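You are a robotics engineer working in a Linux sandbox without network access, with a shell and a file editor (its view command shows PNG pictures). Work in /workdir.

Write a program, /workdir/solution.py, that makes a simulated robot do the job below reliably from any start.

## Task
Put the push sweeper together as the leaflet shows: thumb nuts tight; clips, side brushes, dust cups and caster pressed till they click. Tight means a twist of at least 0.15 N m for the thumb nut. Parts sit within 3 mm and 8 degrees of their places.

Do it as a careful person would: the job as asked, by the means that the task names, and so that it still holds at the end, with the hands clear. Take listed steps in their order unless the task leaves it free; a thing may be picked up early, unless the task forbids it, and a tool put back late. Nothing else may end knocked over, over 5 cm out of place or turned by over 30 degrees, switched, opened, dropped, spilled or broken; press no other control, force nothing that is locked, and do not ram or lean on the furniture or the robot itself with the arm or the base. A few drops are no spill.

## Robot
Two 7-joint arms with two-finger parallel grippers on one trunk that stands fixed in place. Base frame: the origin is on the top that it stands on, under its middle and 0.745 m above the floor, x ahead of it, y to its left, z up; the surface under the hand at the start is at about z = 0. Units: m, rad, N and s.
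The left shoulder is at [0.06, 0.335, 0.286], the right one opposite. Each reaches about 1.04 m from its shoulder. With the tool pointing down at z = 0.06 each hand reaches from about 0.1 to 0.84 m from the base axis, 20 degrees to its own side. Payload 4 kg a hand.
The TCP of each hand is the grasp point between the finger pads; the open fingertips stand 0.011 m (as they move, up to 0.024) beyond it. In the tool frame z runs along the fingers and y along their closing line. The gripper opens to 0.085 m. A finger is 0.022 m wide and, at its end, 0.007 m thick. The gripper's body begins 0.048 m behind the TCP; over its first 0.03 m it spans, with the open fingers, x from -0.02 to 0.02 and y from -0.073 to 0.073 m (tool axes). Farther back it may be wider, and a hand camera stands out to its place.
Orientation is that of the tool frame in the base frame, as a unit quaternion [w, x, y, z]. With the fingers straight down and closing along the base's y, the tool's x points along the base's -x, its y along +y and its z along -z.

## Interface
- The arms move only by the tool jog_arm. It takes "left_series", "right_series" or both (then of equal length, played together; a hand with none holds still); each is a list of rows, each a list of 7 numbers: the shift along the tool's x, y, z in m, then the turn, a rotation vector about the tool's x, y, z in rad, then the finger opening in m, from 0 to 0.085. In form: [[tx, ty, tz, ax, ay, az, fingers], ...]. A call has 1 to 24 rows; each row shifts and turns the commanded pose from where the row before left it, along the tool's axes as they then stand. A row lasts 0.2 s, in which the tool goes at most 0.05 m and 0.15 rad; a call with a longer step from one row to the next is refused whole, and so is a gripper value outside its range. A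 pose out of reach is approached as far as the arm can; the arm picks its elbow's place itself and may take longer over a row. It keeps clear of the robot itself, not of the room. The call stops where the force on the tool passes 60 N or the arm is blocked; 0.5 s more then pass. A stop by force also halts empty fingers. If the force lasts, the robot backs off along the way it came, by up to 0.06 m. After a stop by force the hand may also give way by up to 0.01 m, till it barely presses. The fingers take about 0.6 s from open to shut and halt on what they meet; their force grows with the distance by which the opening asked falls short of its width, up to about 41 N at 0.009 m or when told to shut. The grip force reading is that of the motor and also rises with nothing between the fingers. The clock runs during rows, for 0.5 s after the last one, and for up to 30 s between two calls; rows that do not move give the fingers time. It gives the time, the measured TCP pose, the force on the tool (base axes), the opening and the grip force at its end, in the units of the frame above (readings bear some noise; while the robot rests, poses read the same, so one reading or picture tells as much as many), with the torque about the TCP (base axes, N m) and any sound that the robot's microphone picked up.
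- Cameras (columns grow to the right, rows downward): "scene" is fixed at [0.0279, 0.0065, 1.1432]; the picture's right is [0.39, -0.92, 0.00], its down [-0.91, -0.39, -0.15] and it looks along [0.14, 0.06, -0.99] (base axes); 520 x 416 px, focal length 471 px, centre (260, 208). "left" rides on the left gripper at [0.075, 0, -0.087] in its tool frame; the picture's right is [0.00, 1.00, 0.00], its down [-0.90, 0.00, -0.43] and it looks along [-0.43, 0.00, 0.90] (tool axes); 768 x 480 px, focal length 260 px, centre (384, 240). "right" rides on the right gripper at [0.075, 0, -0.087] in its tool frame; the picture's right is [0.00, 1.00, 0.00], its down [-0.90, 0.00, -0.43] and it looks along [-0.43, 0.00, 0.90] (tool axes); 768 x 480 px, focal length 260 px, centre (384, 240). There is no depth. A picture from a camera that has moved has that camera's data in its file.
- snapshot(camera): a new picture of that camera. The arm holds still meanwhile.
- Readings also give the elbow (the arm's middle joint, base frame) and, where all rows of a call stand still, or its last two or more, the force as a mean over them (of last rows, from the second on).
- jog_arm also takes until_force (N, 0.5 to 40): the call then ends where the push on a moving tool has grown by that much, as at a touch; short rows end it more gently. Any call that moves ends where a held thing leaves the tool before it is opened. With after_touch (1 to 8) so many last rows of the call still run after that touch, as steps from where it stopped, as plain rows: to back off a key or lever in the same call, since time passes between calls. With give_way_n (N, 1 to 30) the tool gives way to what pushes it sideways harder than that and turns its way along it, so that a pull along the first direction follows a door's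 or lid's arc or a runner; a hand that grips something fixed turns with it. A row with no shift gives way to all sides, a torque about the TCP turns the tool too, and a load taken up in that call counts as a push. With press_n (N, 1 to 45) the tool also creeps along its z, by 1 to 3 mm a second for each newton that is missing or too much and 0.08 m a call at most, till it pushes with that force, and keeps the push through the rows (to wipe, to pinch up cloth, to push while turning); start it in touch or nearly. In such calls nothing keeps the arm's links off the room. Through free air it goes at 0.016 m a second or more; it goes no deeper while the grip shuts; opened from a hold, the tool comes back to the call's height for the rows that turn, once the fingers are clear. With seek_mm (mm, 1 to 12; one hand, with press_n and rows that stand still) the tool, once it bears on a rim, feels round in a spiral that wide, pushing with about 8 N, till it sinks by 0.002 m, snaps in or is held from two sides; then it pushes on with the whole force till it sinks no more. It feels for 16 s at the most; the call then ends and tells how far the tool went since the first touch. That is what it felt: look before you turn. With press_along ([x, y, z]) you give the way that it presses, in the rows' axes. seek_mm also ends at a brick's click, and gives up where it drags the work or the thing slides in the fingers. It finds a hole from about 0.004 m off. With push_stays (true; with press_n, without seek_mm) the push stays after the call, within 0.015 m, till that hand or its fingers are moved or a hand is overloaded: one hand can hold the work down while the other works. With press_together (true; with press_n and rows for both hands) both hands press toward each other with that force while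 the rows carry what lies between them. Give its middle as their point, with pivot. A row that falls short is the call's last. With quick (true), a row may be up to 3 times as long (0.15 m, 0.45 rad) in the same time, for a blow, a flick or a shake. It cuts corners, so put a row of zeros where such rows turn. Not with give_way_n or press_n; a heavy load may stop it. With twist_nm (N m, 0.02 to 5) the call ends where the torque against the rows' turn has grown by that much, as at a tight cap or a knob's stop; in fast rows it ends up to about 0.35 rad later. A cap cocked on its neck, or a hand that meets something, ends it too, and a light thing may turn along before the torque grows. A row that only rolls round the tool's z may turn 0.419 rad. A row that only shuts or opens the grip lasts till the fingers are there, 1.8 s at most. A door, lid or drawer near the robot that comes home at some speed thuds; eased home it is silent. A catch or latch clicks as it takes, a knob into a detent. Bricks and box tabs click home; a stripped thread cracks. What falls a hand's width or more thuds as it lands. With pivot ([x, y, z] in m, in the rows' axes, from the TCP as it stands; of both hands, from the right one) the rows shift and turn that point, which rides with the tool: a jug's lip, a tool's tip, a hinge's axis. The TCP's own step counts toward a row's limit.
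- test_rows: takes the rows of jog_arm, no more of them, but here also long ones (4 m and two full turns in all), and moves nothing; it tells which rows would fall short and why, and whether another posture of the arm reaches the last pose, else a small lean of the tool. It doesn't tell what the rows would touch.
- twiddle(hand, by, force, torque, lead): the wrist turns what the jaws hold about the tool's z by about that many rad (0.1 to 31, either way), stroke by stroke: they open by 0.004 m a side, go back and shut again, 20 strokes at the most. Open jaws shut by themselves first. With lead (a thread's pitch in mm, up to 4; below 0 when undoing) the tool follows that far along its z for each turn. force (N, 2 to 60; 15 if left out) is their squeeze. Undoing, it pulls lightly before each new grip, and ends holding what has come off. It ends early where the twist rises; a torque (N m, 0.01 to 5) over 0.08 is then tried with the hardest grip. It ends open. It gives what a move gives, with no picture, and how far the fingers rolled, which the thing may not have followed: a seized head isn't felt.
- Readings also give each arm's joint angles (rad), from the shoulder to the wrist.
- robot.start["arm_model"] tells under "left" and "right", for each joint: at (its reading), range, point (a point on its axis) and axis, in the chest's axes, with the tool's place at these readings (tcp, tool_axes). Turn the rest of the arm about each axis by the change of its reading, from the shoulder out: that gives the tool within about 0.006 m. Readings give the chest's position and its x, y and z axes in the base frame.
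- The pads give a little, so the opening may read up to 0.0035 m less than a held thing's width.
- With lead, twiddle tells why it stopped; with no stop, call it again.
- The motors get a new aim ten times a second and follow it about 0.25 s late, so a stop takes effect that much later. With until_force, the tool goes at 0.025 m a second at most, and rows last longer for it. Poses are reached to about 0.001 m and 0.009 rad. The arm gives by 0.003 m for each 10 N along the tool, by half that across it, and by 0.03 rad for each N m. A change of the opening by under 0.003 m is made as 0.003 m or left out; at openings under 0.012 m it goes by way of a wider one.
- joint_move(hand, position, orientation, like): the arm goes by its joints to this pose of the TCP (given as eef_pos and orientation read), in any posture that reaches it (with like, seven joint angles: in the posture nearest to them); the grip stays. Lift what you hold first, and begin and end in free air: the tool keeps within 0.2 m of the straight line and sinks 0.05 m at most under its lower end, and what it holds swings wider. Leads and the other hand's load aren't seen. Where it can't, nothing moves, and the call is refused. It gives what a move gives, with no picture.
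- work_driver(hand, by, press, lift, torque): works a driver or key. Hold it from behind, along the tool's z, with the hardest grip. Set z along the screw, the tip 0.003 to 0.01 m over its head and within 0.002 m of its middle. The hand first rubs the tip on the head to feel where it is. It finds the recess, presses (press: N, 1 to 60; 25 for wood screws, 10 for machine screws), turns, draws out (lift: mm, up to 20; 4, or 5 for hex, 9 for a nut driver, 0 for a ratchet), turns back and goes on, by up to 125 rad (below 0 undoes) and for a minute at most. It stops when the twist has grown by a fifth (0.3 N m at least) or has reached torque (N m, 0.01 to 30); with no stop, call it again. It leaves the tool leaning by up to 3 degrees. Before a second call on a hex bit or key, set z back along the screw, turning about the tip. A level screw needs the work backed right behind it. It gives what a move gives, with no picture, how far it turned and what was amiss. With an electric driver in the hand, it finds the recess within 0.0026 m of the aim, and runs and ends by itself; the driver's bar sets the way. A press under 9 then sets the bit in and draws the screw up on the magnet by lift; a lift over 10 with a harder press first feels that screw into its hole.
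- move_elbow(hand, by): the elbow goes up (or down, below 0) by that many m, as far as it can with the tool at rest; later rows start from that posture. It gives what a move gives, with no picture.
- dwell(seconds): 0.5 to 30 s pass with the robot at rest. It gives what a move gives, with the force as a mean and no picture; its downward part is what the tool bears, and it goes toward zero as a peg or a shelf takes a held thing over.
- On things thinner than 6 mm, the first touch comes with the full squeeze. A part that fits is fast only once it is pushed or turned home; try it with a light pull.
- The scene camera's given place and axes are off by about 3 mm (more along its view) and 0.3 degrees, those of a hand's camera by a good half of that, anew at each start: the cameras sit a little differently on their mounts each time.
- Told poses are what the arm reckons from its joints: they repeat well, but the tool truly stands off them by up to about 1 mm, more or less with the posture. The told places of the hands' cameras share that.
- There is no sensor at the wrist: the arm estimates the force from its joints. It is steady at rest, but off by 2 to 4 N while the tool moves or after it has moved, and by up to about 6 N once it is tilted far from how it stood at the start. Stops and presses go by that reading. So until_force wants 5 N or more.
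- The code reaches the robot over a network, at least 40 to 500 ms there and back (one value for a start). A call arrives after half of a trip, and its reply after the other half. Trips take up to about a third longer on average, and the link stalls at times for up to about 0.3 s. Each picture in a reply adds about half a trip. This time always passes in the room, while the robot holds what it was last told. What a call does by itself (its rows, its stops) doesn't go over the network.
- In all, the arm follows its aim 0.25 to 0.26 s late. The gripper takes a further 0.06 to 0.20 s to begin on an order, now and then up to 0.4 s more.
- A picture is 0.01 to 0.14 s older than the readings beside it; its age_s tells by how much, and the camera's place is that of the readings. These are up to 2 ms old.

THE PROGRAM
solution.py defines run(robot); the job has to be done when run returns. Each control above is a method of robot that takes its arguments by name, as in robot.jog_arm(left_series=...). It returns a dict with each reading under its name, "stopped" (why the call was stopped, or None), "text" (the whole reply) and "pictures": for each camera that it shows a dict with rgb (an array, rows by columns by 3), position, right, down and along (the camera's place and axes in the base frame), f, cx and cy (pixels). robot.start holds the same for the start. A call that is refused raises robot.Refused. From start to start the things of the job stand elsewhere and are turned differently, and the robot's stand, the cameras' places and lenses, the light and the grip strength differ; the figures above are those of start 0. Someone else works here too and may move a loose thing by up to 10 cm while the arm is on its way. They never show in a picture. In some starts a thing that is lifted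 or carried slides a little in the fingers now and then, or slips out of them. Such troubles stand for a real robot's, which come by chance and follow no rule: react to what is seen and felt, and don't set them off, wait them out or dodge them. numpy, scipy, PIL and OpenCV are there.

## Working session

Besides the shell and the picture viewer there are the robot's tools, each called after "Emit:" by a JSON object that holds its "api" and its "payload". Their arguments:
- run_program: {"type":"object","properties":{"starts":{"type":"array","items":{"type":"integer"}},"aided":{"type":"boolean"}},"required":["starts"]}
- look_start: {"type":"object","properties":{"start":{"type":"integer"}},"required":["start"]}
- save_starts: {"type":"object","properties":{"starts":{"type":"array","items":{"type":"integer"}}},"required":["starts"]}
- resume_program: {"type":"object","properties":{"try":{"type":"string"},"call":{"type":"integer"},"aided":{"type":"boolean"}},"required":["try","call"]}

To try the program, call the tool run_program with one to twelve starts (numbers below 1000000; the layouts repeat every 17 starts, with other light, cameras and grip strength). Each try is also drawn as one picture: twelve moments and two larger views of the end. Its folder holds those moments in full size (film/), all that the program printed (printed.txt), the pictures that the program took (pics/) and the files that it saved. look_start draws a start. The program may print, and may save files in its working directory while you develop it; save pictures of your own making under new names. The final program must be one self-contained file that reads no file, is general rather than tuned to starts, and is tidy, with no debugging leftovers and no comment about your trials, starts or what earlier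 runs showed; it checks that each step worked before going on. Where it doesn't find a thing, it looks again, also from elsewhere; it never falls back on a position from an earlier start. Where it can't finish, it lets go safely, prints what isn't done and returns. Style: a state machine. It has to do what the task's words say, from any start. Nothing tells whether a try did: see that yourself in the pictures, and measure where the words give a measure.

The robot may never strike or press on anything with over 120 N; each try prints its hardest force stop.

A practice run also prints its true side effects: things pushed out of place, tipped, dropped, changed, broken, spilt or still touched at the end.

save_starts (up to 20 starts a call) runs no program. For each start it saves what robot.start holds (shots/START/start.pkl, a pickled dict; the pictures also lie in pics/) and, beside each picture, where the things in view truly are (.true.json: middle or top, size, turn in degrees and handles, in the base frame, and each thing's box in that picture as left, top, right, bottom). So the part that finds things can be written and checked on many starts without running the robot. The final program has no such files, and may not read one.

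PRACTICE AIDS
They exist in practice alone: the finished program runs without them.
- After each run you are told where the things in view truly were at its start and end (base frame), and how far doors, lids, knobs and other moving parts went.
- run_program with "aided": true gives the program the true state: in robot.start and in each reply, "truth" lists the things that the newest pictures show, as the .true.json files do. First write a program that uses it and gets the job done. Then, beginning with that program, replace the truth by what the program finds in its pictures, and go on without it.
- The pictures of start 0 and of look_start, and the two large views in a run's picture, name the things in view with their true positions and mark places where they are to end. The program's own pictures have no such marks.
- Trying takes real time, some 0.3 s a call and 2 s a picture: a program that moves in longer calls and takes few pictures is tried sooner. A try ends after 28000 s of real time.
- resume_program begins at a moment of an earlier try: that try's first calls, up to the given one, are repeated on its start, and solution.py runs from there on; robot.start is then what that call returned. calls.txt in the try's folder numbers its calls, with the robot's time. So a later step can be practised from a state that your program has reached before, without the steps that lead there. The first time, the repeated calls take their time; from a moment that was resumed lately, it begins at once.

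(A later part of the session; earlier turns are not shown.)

Emit:
{"api": "run_program", "payload": {"starts": [1,2,4,5,7]}}

```text
start 1: the program ran to its end; ended at 1321 s after 759 calls; force stops 0; side effects: none; picture: runs/013_start1/film.png
truly, at the start (base frame, m): sweeper shell middle [0.304, -0.167, 0.023], turned -88.0 degrees; small gear middle [0.451, 0.109, 0.01], turned 105.0 degrees; middle gear middle [0.304, 0.394, 0.01], turned -98.0 degrees; large gear middle [0.441, 0.336, 0.019], turned -122.0 degrees; sweeper wheel middle [0.456, -0.476, 0.033], turned -88.0 degrees; middle gear middle [0.562, -0.576, 0.01], turned -153.0 degrees; large gear middle [0.383, -0.663, 0.019], turned 64.0 degrees; sweeper wheel middle [0.456, -0.529, 0.033], turned -88.0 degrees; brush roller middle [0.453, -0.37, 0.033], turned -88.0 degrees; lint comb middle [0.436, 0.01, 0.019], turned 178.0 degrees; gear cover middle [0.451, -0.152, 0.013], turned -91.0 degrees; axle clip middle [0.339, 0.248, 0.008], turned 56.0 degrees; dust cup middle [0.256, 0.094, 0.017], turned 39.0 degrees; side brush middle [0.141, 0.219, 0.009], turned 101.0 degrees; axle clip middle [0.294, -0.344, 0.008], turned -161.0 degrees; dust cup middle [0.112, -0.212, 0.017], turned -34.0 degrees
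truly, at the end (base frame, m): sweeper shell middle [0.305, -0.17, 0.023], turned -87.0 degrees; small gear middle [0.306, -0.08, 0.021], turned -74.0 degrees; middle gear middle [0.338, -0.245, 0.021], turned -53.0 degrees; large gear middle [0.361, -0.081, 0.03], turned -27.0 degrees; sweeper wheel middle [0.28, -0.06, 0.031], turned -86.0 degrees; small gear middle [0.317, -0.26, 0.021], turned 33.0 degrees; middle gear middle [0.329, -0.093, 0.021], turned -102.0 degrees; large gear middle [0.385, -0.673, 0.019], turned 73.0 degrees; sweeper wheel middle [0.456, -0.53, 0.033], turned -89.0 degrees; brush roller middle [0.287, -0.173, 0.031], turned 93.0 degrees; lint comb middle [0.321, -0.17, 0.023], turned -86.0 degrees; gear cover middle [0.366, -0.167, 0.035], turned -87.0 degrees; axle clip middle [0.281, -0.087, 0.037], turned -86.0 degrees; dust cup middle [0.24, -0.239, 0.022], turned -87.0 degrees; thumb nut middle [0.364, -0.14, 0.051], turned -61.0 degrees; side brush middle [0.356, -0.073, 0.047], turned 36.0 degrees
6 msgs: setback: no grasp on the clip can be reached | setback: no grasp on the thumb nut can be reached | setback: no grasp on the caster can be reached | setback: no grasp on the dust cup can be reached cpu 119

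start 2: the program ran to its end; ended at 1396 s after 723 calls; force stops 0; side effects: none; picture: runs/013_start2/film.png
truly, at the start (base frame, m): sweeper shell middle [0.304, 0.146, 0.023], turned -90.0 degrees; small gear middle [0.223, 0.365, 0.01], turned 45.0 degrees; middle gear middle [0.091, 0.426, 0.01], turned 21.0 degrees; large gear middle [0.385, 0.355, 0.019], turned -36.0 degrees; sweeper wheel middle [0.451, -0.195, 0.033], turned -90.0 degrees; small gear middle [0.526, -0.184, 0.01], turned -30.0 degrees; middle gear middle [0.28, -0.225, 0.01], turned -85.0 degrees; sweeper wheel middle [0.449, -0.248, 0.033], turned -90.0 degrees; brush roller middle [0.451, -0.089, 0.033], turned -90.0 degrees; lint comb middle [0.071, 0.509, 0.019], turned -5.0 degrees; gear cover middle [0.45, 0.143, 0.013], turned -89.0 degrees; axle clip middle [0.449, 0.351, 0.008], turned 79.0 degrees; dust cup middle [0.288, 0.543, 0.017], turned 169.0 degrees; thumb nut middle [0.514, 0.413, 0.008], turned 85.0 degrees; side brush middle [0.481, 0.572, 0.009], turned -2.0 degrees; axle clip middle [0.145, 0.208, 0.008], turned 73.0 degrees
truly, at the end (base frame, m): sweeper shell middle [0.305, 0.164, 0.023], turned -84.0 degrees; small gear middle [0.32, 0.075, 0.021], turned -85.0 degrees; middle gear middle [0.325, 0.243, 0.021], turned -67.0 degrees; large gear middle [0.357, 0.256, 0.03], turned 75.0 degrees; sweeper wheel middle [0.297, 0.05, 0.031], turned 95.0 degrees; small gear middle [0.302, 0.254, 0.021], turned -148.0 degrees; middle gear middle [0.34, 0.091, 0.021], turned -79.0 degrees; large gear middle [0.374, 0.084, 0.03], turned 81.0 degrees; sweeper wheel middle [0.275, 0.274, 0.031], turned 96.0 degrees; brush roller middle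 [0.286, 0.163, 0.031], turned 96.0 degrees; lint comb middle [0.339, 0.392, 0.019], turned -46.0 degrees; gear cover middle [0.45, 0.143, 0.013], turned -89.0 degrees; axle clip middle [0.294, 0.085, 0.037], turned -84.0 degrees; dust cup middle [0.288, 0.543, 0.017], turned 169.0 degrees; thumb nut middle [0.36, 0.179, 0.017], turned -44.0 degrees; side brush middle [0.35, 0.262, 0.047], turned 51.0 degrees
5 msgs: setback: no grasp on the cover can be reached | setback: no grasp on the thumb nut can be reached | setback: no grasp on the caster can be reached | setback: no grasp on the dust cup can be reached cpu 120

start 4: the program ran to its end; ended at 1829 s after 826 calls; force stops 0; side effects: none; picture: runs/013_start4/film.png
truly, at the start (base frame, m): sweeper shell middle [0.268, -0.048, 0.023], turned -87.0 degrees; small gear middle [0.327, 0.344, 0.01], turned 80.0 degrees; middle gear middle [0.416, 0.303, 0.01], turned 125.0 degrees; large gear middle [0.162, 0.418, 0.019], turned -177.0 degrees; sweeper wheel middle [0.451, -0.395, 0.033], turned -90.0 degrees; small gear middle [0.334, -0.247, 0.01], turned -58.0 degrees; middle gear middle [0.129, -0.241, 0.01], turned -180.0 degrees; sweeper wheel middle [0.449, -0.448, 0.033], turned -90.0 degrees; brush roller middle [0.451, -0.289, 0.033], turned -90.0 degrees; lint comb middle [0.316, 0.226, 0.019], turned 23.0 degrees; gear cover middle [0.46, -0.071, 0.013], turned -94.0 degrees; axle clip middle [0.433, 0.245, 0.008], turned -162.0 degrees; dust cup middle [0.339, 0.144, 0.017], turned -15.0 degrees; thumb nut middle [0.26, 0.169, 0.008], turned -156.0 degrees; side brush middle [0.455, 0.124, 0.009], turned 12.0 degrees; axle clip middle [0.163, -0.337, 0.008], turned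 133.0 degrees
truly, at the end (base frame, m): sweeper shell middle [0.27, -0.047, 0.023], turned -94.0 degrees; small gear middle [0.269, -0.137, 0.021], turned -68.0 degrees; middle gear middle [0.303, 0.027, 0.021], turned -109.0 degrees; large gear middle [0.324, -0.137, 0.03], turned -79.0 degrees; sweeper wheel middle [0.457, -0.446, 0.033], turned -101.0 degrees; small gear middle [0.282, 0.043, 0.021], turned 156.0 degrees; middle gear middle [0.292, -0.124, 0.021], turned 177.0 degrees; large gear middle [0.046, -0.463, 0.019], turned -178.0 degrees; sweeper wheel middle [0.445, -0.497, 0.033], turned -101.0 degrees; brush roller middle [0.251, -0.046, 0.031], turned 86.0 degrees; lint comb middle [0.285, -0.047, 0.023], turned -94.0 degrees; gear cover middle [0.33, -0.051, 0.035], turned -94.0 degrees; axle clip middle [0.257, 0.039, 0.037], turned 86.0 degrees; dust cup middle [0.196, -0.106, 0.022], turned -95.0 degrees; thumb nut middle [0.329, -0.078, 0.045], turned 141.0 degrees; side brush middle [0.331, -0.132, 0.047], turned -50.0 degrees
10 msgs: setback: joint_move was refused: it found no way there; nothing moved | setback: no grasp on the clip can be reached | setback: no grasp on the caster can be reached | setback: no grasp on the dust cup can be reached cpu 151

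start 5: the program ran to its end; ended at 1154 s after 671 calls; force stops 0; side effects: none; picture: runs/013_start5/film.png
truly, at the start (base frame, m): sweeper shell middle [0.294, 0.05, 0.023], turned -90.0 degrees; small gear middle [0.072, 0.445, 0.01], turned 163.0 degrees; middle gear middle [0.164, 0.297, 0.01], turned 131.0 degrees; large gear middle [0.321, 0.386, 0.019], turned 4.0 degrees; sweeper wheel middle [0.44, -0.284, 0.033], turned -95.0 degrees; small gear middle [0.36, -0.2, 0.01], turned 45.0 degrees; middle gear middle [0.308, -0.298, 0.01], turned 107.0 degrees; large gear middle [0.587, -0.277, 0.019], turned -93.0 degrees; sweeper wheel middle [0.435, -0.336, 0.033], turned -95.0 degrees; brush roller middle [0.449, -0.178, 0.033], turned -95.0 degrees; lint comb middle [0.371, 0.514, 0.019], turned -56.0 degrees; gear cover middle [0.448, 0.078, 0.013], turned -91.0 degrees; axle clip middle [0.206, 0.433, 0.008], turned 110.0 degrees; thumb nut middle [0.223, 0.567, 0.008], turned 28.0 degrees; side brush middle [0.251, 0.278, 0.009], turned 101.0 degrees; dust cup middle [0.082, -0.168, 0.017], turned 76.0 degrees
truly, at the end (base frame, m): sweeper shell middle [0.39, -0.228, 0.023], turned -134.0 degrees; small gear middle [0.332, -0.297, 0.021], turned 3.0 degrees; middle gear middle [0.463, -0.193, 0.021], turned 116.0 degrees; large gear middle [0.494, -0.208, 0.03], turned 25.0 degrees; sweeper wheel middle [0.32, 0.149, 0.026], turned 68.0 degrees; small gear middle [0.331, -0.237, 0.015], turned -1.0 degrees; middle gear middle [0.358, -0.302, 0.021], turned 65.0 degrees; large gear middle [0.374, -0.333, 0.03], turned -102.0 degrees; sweeper wheel middle [0.222, -0.065, 0.015], turned -112.0 degrees; brush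 roller middle [0.384, -0.222, 0.039], turned 46.0 degrees; lint comb middle [0.402, -0.239, 0.023], turned -134.0 degrees; gear cover middle [0.521, -0.019, 0.009], turned -90.0 degrees; axle clip middle [0.237, -0.03, 0.008], turned -112.0 degrees; dust cup middle [0.114, 0.192, 0.017], turned 112.0 degrees; thumb nut middle [0.223, 0.567, 0.008], turned 28.0 degrees; side brush middle [0.243, 0.266, 0.009], turned 115.0 degrees
8 msgs: setback: no grasp on the thumb nut can be reached | setback: the side brush has slipped out | setback: no grasp on the caster can be reached | setback: no grasp on the dust cup can be reached cpu 132

start 7: the program ran to its end; ended at 1699 s after 792 calls; force stops 0; side effects: none; picture: runs/013_start7/film.png
truly, at the start (base frame, m): sweeper shell middle [0.25, 0.113, 0.023], turned -91.0 degrees; small gear middle [0.063, 0.151, 0.01], turned 68.0 degrees; middle gear middle [0.371, 0.456, 0.01], turned -64.0 degrees; large gear middle [0.119, 0.492, 0.019], turned 19.0 degrees; sweeper wheel middle [0.395, -0.231, 0.033], turned -88.0 degrees; middle gear middle [0.094, -0.003, 0.01], turned 85.0 degrees; large gear middle [0.026, -0.148, 0.019], turned -26.0 degrees; sweeper wheel middle [0.395, -0.283, 0.033], turned -88.0 degrees; brush roller middle [0.392, -0.124, 0.033], turned -88.0 degrees; lint comb middle [0.345, 0.612, 0.019], turned 40.0 degrees; gear cover middle [0.4, 0.1, 0.013], turned -90.0 degrees; axle clip middle [0.006, 0.251, 0.008], turned -75.0 degrees; dust cup middle [0.148, 0.616, 0.017], turned 22.0 degrees; thumb nut middle [0.335, 0.392, 0.008], turned -107.0 degrees; side brush middle [0.333, 0.307, 0.009], turned 1.0 degrees; axle clip middle [0.497, -0.386, 0.008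], turned -54.0 degrees
truly, at the end (base frame, m): sweeper shell middle [0.341, 0.206, 0.023], turned 141.0 degrees; small gear middle [0.407, 0.144, 0.021], turned 99.0 degrees; middle gear middle [0.264, 0.232, 0.021], turned 147.0 degrees; large gear middle [0.111, 0.482, 0.019], turned 23.0 degrees; sweeper wheel middle [0.439, 0.15, 0.031], turned 141.0 degrees; small gear middle [0.267, 0.258, 0.021], turned -71.0 degrees; middle gear middle [0.094, -0.003, 0.01], turned 85.0 degrees; large gear middle [0.369, 0.104, 0.03], turned -91.0 degrees; sweeper wheel middle [0.266, 0.292, 0.031], turned -39.0 degrees; brush roller middle [0.353, 0.22, 0.031], turned 141.0 degrees; lint comb middle [0.331, 0.193, 0.023], turned -39.0 degrees; gear cover middle [0.456, 0.005, 0.013], turned -98.0 degrees; axle clip middle [0.006, 0.251, 0.008], turned -75.0 degrees; dust cup middle [0.236, 0.122, 0.031], turned -102.0 degrees; thumb nut middle [0.257, 0.199, 0.017], turned 166.0 degrees; side brush middle [0.376, 0.33, 0.009], turned 81.0 degrees
10 msgs: setback: no grasp on the side brush can be reached | setback: no grasp on the caster can be reached | setback: the dust cup has slipped out | setback: no grasp on the dust cup can be reached cpu 153
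```

```bash
cd /workdir; wc -l src/* dev/*.py; ls runs
```

```text
    89 src/a_head.py
   163 src/b_solids.py
    88 src/c_shapes.py
   123 src/d_robot.py
   309 src/e_views.py
   120 src/f_kinds.py
   124 src/g_finder.py
   277 src/h_motion.py
   112 src/i_plan.py
   125 src/j_scout.py
   281 src/k_job.py
     7 dev/build.py
    78 dev/dims.py
    20 dev/e1.py
    26 dev/e2.py
    29 dev/e3.py
    13 dev/e4.py
    86 dev/explib.py
    98 dev/fitdims.py
    26 dev/grip.py
    20 dev/k.py
    78 dev/lib.py
    28 dev/log.py
     9 dev/m1.py
    23 dev/m2.py
    31 dev/m3.py
    26 dev/m4.py
    16 dev/mont.py
    13 dev/mosaic.py
    71 dev/old_a_head.py
   123 dev/old_b_solids.py
    17 dev/ov.py
    10 dev/show.py
     9 dev/t1.py
    13 dev/t10.py
     6 dev/t2.py
    16 dev/t3.py
    11 dev/t4.py
    23 dev/t5.py
    31 dev/t6.py
    18 dev/t7.py
     8 dev/t8.py
    17 dev/t9.py
    23 dev/tri.py
    15 dev/z.py
  2849 total
002_start3
003_start0
004_start0
006_start34
007_start2
008_start17
008_start18
008_start20
008_start21
008_start22
008_start23
009_start0
010_start15
010_start2
010_start6
011_start0
012_start0
012_start1
012_start2
012_start3
012_start4
013_start1
013_start2
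013_start4
013_start5
013_start7
```

```bash
cd /workdir; cat src/a_head.py src/b_solids.py src/c_shapes.py
```

```text
"""Assembles the push sweeper, step by step as its leaflet shows."""
import itertools
import math
from dataclasses import dataclass, field, replace
from enum import Enum, auto
from functools import lru_cache

import cv2
import numpy as np
from scipy.sparse.csgraph import dijkstra
from scipy.spatial import ConvexHull
from scipy.spatial.transform import Rotation

MM = 0.001
DEG = math.pi / 180
EX, EY, EZ = np.eye(3)
DOWN = np.diag([-1.0, 1.0, -1.0])


# ---------------------------------------------------------------- rigid motions

def turn(vector):
    """The rotation matrix of a rotation vector."""
    return cv2.Rodrigues(np.asarray(vector, float))[0]


def turn_of(matrix):
    """The rotation vector of a rotation matrix or of a frame."""
    return Rotation.from_matrix(matrix[:3, :3]).as_rotvec()


def pose(place=(0, 0, 0), axes=np.eye(3)):
    result = np.eye(4)
    result[:3, :3], result[:3, 3] = axes, place
    return result


def spun(vector):
    return pose(axes=turn(vector))


def flat_pose(x, y, yaw, z=0.0):
    return pose((x, y, z), turn(EZ * yaw))


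def inverse(frame):
    return pose(-frame[:3, :3].T @ frame[:3, 3], frame[:3, :3].T)


def apply(frame, points):
    return np.asarray(points, float) @ frame[:3, :3].T + frame[:3, 3]


def shifted(frame, by):
    return pose(frame[:3, 3] + by, frame[:3, :3])


def nudged(frame, step, about):
    """The frame shifted by step[:3] and turned by step[3:] about a point."""
    spin = turn(step[3:])
    return pose(about + spin @ (frame[:3, 3] - about) + step[:3], spin @ frame[:3, :3])


def yaw_of(frame):
    return math.atan2(frame[1, 0], frame[0, 0])


def wrap(angle, period=math.tau):
    return (angle + period / 2) % period - period / 2


def norm(vector):
    return np.sqrt(np.einsum("...i,...i", vector, vector))


def unit(vector):
    return vector / (norm(vector)[..., None] + 1e-12)


def angle_between(a, b):
    return math.acos(np.clip(unit(a) @ unit(b), -1, 1))


def aligning(a, b):
    """The least rotation that takes the direction a to the direction b."""
    axis = np.cross(a, b)
    if norm(axis) < 1e-9:
        axis = np.cross(a, EX if abs(unit(a)[0]) < 0.9 else EY)
    return turn(unit(axis) * angle_between(a, b))


# ---------------------------------------------------------------- shapes (given in mm)

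class Solid:
    """A convex body between two outlines that have the same number of corners."""

    def __init__(self, foot, top):
        self.corners = np.vstack([foot, top]) * MM
        self.sides = len(foot)
        foot, top = self.corners[:self.sides], self.corners[self.sides:]
        along = np.roll(foot, -1, 0) - foot
        cap = unit(np.cross(along[0], along[1]))
        normals = np.vstack([unit(np.cross(along, top - foot)), cap, cap])
        anchors = np.vstack([foot, foot[0], top[0]])
        outward = np.sign(np.sum(normals * (anchors - self.corners.mean(0)), 1))
        self.normals = normals * outward[:, None]
        self.offsets = np.sum(self.normals * anchors, 1)

    def turned(self, vector):
        corners = self.corners @ turn(vector).T / MM
        return Solid(corners[:self.sides], corners[self.sides:])

    def edges(self):
        """Rows of: corner, corner, normal on one side, normal on the other side."""
        n, c, f = self.sides, self.corners, self.normals
        for i in range(n):
            j = (i + 1) % n
            yield c[i], c[j], f[i], f[n]
            yield c[n + i], c[n + j], f[i], f[n + 1]
            yield c[i], c[n + i], f[i], f[(i - 1) % n]


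def prism(outline, low, high, axis=2, top=None):
    """An outline drawn out along an axis."""
    def lifted(shape, level):
        return np.insert(np.asarray(shape, float), axis, level, 1)
    return Solid(lifted(outline, low), lifted(outline if top is None else top, high))


def rectangle(x0, x1, y0, y1):
    return [(x0, y0), (x1, y0), (x1, y1), (x0, y1)]


def circle(radius, x=0.0, y=0.0, sides=24):
    angles = (np.arange(sides) + 0.5) * math.tau / sides
    return np.c_[x + radius * np.cos(angles), y + radius * np.sin(angles)]


def rounded(half_x, half_y, radius, steps):
    """A rectangle whose corners are rounded in so many steps."""
    points = []
    for k, (sx, sy) in enumerate([(1, 1), (-1, 1), (-1, -1), (1, -1)]):
        for angle in (k + np.linspace(0, 1, steps + 1)) * math.pi / 2:
            points.append((sx * (half_x - radius) + radius * math.cos(angle),
                           sy * (half_y - radius) + radius * math.sin(angle)))
    return np.array(points)


def box(x0, x1, y0, y1, z0, z1):
    return prism(rectangle(x0, x1, y0, y1), z0, z1)


def rod(radius, low, high, x=0.0, y=0.0, axis=2, top=None, sides=24):
    return prism(circle(radius, x, y, sides), low, high, axis,
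                 None if top is None else circle(top, x, y, sides))


def mark(outline, level, axis=2, facing=1):
    """The edges of a hole or of a print on a flat face."""
    corners = np.insert(np.asarray(outline, float), axis, level, 1) * MM
    normal = np.eye(3)[axis] * facing
    return [(a, b, normal, normal) for a, b in zip(corners, np.roll(corners, -1, 0))]


class Shape:
    """Solids and marks; with a spacing, points are strung along the edges that a picture may show."""

    def __init__(self, solids, marks=(), spacing=None):
        self.solids = solids
        self.corners = np.vstack([s.corners for s in solids])
        self.low, self.high = self.corners.min(0), self.corners.max(0)
        self.centre = (self.low + self.high) / 2
        self.radius = norm(self.corners - self.centre).max()
        self.normals = np.vstack([s.normals for s in solids]).astype(np.float32)
        self.offsets = np.concatenate([s.offsets for s in solids]).astype(np.float32)
        self.first_face = np.cumsum([0] + [len(s.offsets) for s in solids[:-1]])
        if spacing:
            self.string_points(marks, spacing * MM)

    def string_points(self, marks, spacing):
        lines = np.array([e for s in self.solids for e in s.edges()] + [e for m in marks for e in m])
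        counts = np.maximum(1, np.round(norm(lines[:, 1] - lines[:, 0]) / spacing)).astype(int)
        share = np.concatenate([(np.arange(n) + 0.5) / n for n in counts])[:, None]
        a, b, one, other = np.moveaxis(np.repeat(lines, counts, 0), 1, 0)
        points = a + (b - a) * share
        facing = np.sum(one * other, 1)
        beyond = [self.distance(points + 0.15 * MM * way) < 0
                  for way in (one - other, other - one, one + other)]
        is_mark = facing > 0.9999
        keep = is_mark | np.where(facing > 0.9, ~beyond[2], np.sum(beyond, 0) % 2 == 0)
        self.points, self.tangents = points[keep], unit(b - a)[keep]
        self.lengths = (norm(b - a) / np.repeat(counts, counts))[keep]
        self.one, self.other = one[keep], other[keep]
        self.sharp = (is_mark | (facing < 0.9))[keep]

    def distance(self, points, within=0.03):
        """At least how far the points are from the shape; below zero inside it."""
        result = np.maximum(self.low - points, points - self.high).max(1)
        near = np.flatnonzero(result < within)
        if len(near):
            beyond = points[near].astype(np.float32) @ self.normals.T - self.offsets
            result[near] = np.maximum(result[near], np.maximum.reduceat(beyond, self.first_face, 1).min(1))
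        return result

    def hides(self, eye, points, grow=-0.05 * MM):
        """Which of the points lie behind the shape, seen from the eye (all in its own frame)."""
        rays = points - eye
        lengths = norm(rays)
        nearest = np.clip(rays @ (self.centre - eye) / lengths ** 2, 0, 1)
        near = np.flatnonzero(norm(eye + rays * nearest[:, None] - self.centre) < self.radius + 2 * abs(grow))
        gap = (self.offsets + grow - self.normals @ eye).astype(np.float32)
        result = np.zeros(len(points), bool)
        for chunk in np.array_split(near, 1 + len(near) * len(gap) // 500000) if len(near) else ():
            rate = rays[chunk].astype(np.float32) @ self.normals.T
            rate[np.abs(rate) < 1e-9] = 1e-9
            meet = gap / rate
            enters = np.maximum.reduceat(np.where(rate < 0, meet, 0), self.first_face, 1)
            leaves = np.minimum.reduceat(np.where(rate > 0, meet, 2), self.first_face, 1)
            result[chunk] = ((enters < leaves) & (enters < 1 - 0.3 * MM / lengths[chunk, None])).any(1)
        return result

    def in_sight(self, eye):
        """The numbers of the edge points that the eye (in the shape's frame) can see."""
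        to_eye = eye - self.points
        one, other = np.sum(to_eye * self.one, 1) > 0, np.sum(to_eye * self.other, 1) > 0
        chosen = np.flatnonzero((one != other) | (self.sharp & one))
        return chosen[~self.hides(eye, self.points[chosen])]


@dataclass(eq=False)
class Thing:
    """A shape somewhere in the room."""
    shape: Shape
    frame: np.ndarray

    @property
    def centre(self):
        return apply(self.frame, self.shape.centre)

    @property
    def corners(self):
        return apply(self.frame, self.shape.corners)

    def at(self, frame):
        return replace(self, frame=frame)

    def distance(self, points, within=0.03):
        return self.shape.distance(apply(inverse(self.frame), points), within)

    def hides(self, eye, points, grow):
        back = inverse(self.frame)
        return self.shape.hides(apply(back, eye), apply(back, points), grow)


# ---------------------------------------------------------------- the sweeper's parts
# The shell's frame lies on the table under its middle, with x toward the gears.

def shell_shape():
    outer, inner = rounded(95, 137, 30, 3), rounded(92.3, 134.3, 27.3, 3)
    solids = [prism(inner, 0, 4.2), rod(8, 4.2, 30, -69), rod(4, 30, 39, -69)]
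    solids += [prism([outer[i - 1], outer[i], inner[i], inner[i - 1]], 0, 20) for i in range(len(outer))]
    for s in (1, -1):
        for x, y in ((6, 90), (28.4, 76), (61.1, 86.5)):
            solids += [rod(6.2, 4.2, 11, x, s * y), rod(3, 11, 27, x, s * y)]
        solids += [rod(7, 4.2, 31.5, 61.1, s * 27), rod(3, 31.5, 45.7, 61.1, s * 27),
                   box(49.1, 73.1, s * 110.5, s * 115.5, 4.2, 31.5)]
        for y0, y1 in ((65, 104), (120.5, 128)):
            solids.append(box(-22.45, -15.55, s * y0, s * y1, 4.2, 28.1))
            for k in (1, -1):
                cheek = [(9, 4.2), (9, 37.2), (5.75, 37.2), (3.45, 34.1), (3.45, 4.2)]
                solids.append(prism([(k * x - 19, z) for x, z in cheek], s * y0, s * y1, 1))
        solids += [box(-22.45, -15.55, s * y, s * (y + 2), 28.1, 34.2) for y in (75, 94)]
        solids += [box(7.1, 24.4, s * 46.55, s * 50.35, 4.2, 20)]
        solids += [box(x, x + 2.8, s * 39.1, s * 46.55, 4.2, 20) for x in (7.1, 21.6)]
        solids += [box(-84.8, -51.1, s * y, s * (y + 2.8), 4.2, 14) for y in (17.5, 108.6)]
        solids += [box(x, x + 2.15, s * 20, s * 100, 4.2, top) for x, top in ((-48.15, 9), (-91.8, 12))]
    return Shape(solids, [mark(rectangle(29, 45, -30, 30), 4.4)], 2.5)


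def gear_shape(teeth, radius, shaft=None):
    tooth = prism([(radius - 0.5, -1), (radius + 3.8, -0.4), (radius + 3.8, 0.4), (radius - 0.5, 1)], 0, 8)
    solids = [rod(radius, 0, 8), rod(7, 8, 20)] + [tooth.turned(EZ * k * math.tau / teeth) for k in range(teeth)]
    if shaft:
        return Shape(solids + [rod(5, 20, shaft)], [], 1.5)
    return Shape(solids, [mark(circle(3.35), 20), mark(circle(3.35), 0, facing=-1)], 1.5)


def comb_shape():
    teeth = [box(-2, 2, y - 1.4, y + 1.4, 28, 37) for y in range(-42, 43, 6)]
    return Shape([box(-5, 5, -46, 46, 0, 28)] + teeth, [], 2)


def roller_shape():
    return Shape([rod(21.5, -60.5, 60.5, axis=1), rod(3, -74, -60.5, axis=1), rod(3, 60.5, 74, axis=1)], [], 2)


def wheel_shape():
    return Shape([rod(26, -7, 7, axis=1, sides=32), rod(3, -14.5, -7, axis=1), rod(3, 7, 14.5, axis=1)], [], 1.5)


def clip_shape():
    legs = [box(x, x + 3.6, -17, 17, 0, 11.5) for x in (-13.3, 9.7)]
    return Shape([box(-13.3, 13.3, -17, 17, 11.5, 16)] + legs, [], 1.5)


def cover_shape():
    holes = [mark(circle(radius, 0, s * y), level, facing=facing) for s in (1, -1)
             for radius, y in ((3.7, 27), (5.9, 86.5)) for level, facing in ((6, 1), (0, -1))]
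    return Shape([prism(rounded(23, 117, 8, 4), 0, 6)], holes, 2)


def nut_shape():
    return Shape([rod(12.6, 0, 16)], [mark(circle(3.4), 16), mark(circle(3.4), 0, facing=-1)], 1.5)


def brush_shape():
    bristles = prism(rectangle(-2.2, 2.2, 5, 7), 12.9, 45.7, 0, rectangle(-6.1, 6.1, 14.4, 16.4))
    return Shape([rod(13.9, 0, 15)] + [bristles.turned(EZ * k * math.tau / 3) for k in range(3)], [], 1.5)


def caster_shape():
    return Shape([rod(11, 0, 18), rod(11, 18, 19.5, top=9), rod(7, 19.5, 23, top=5.8),
                  rod(5.8, 23, 26.5, top=2.4)], [], 1.5)


def cup_shape():
    arrow = [(-10.8, -3.65), (-1.3, -3.65), (-1.3, -10.7), (10.7, 0), (-1.3, 10.7), (-1.3, 3.65), (-10.8, 3.65)]
    mouth = mark(rectangle(-40.8, 40.8, 7.5, 31.5), 20, 0)
    return Shape([box(-20, 20, -43.4, 43.4, 0, 34)], [mark(arrow, 34), mouth], 2)


SHELL = shell_shape()
SHELL_BULK = Shape([prism(rounded(95, 137, 30, 3), 0, 20), box(-90, 85, -128, 128, 20, 58)])

# The leaflet's frame lies on the table under its lower edge, with x pointing away behind it.
LEAFLET_FACE = spun(-60 * DEG * EY)
LEAFLET = Shape([prism([(0, 0), (152, 265), (158, 265), (193, 0)], -213, 213, 1)])
LEAFLET_SHEET = Shape([box(6, 304, -210, 210, -1, 0)], [], 6)
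LEAFLET_DRAWINGS = ([(218, y) for y in range(-160, 161, 80)] + [(133, y) for y in (-160, 0, 80, 160)]
                    + [(45, 160), (50, 40), (50, -120)])
```

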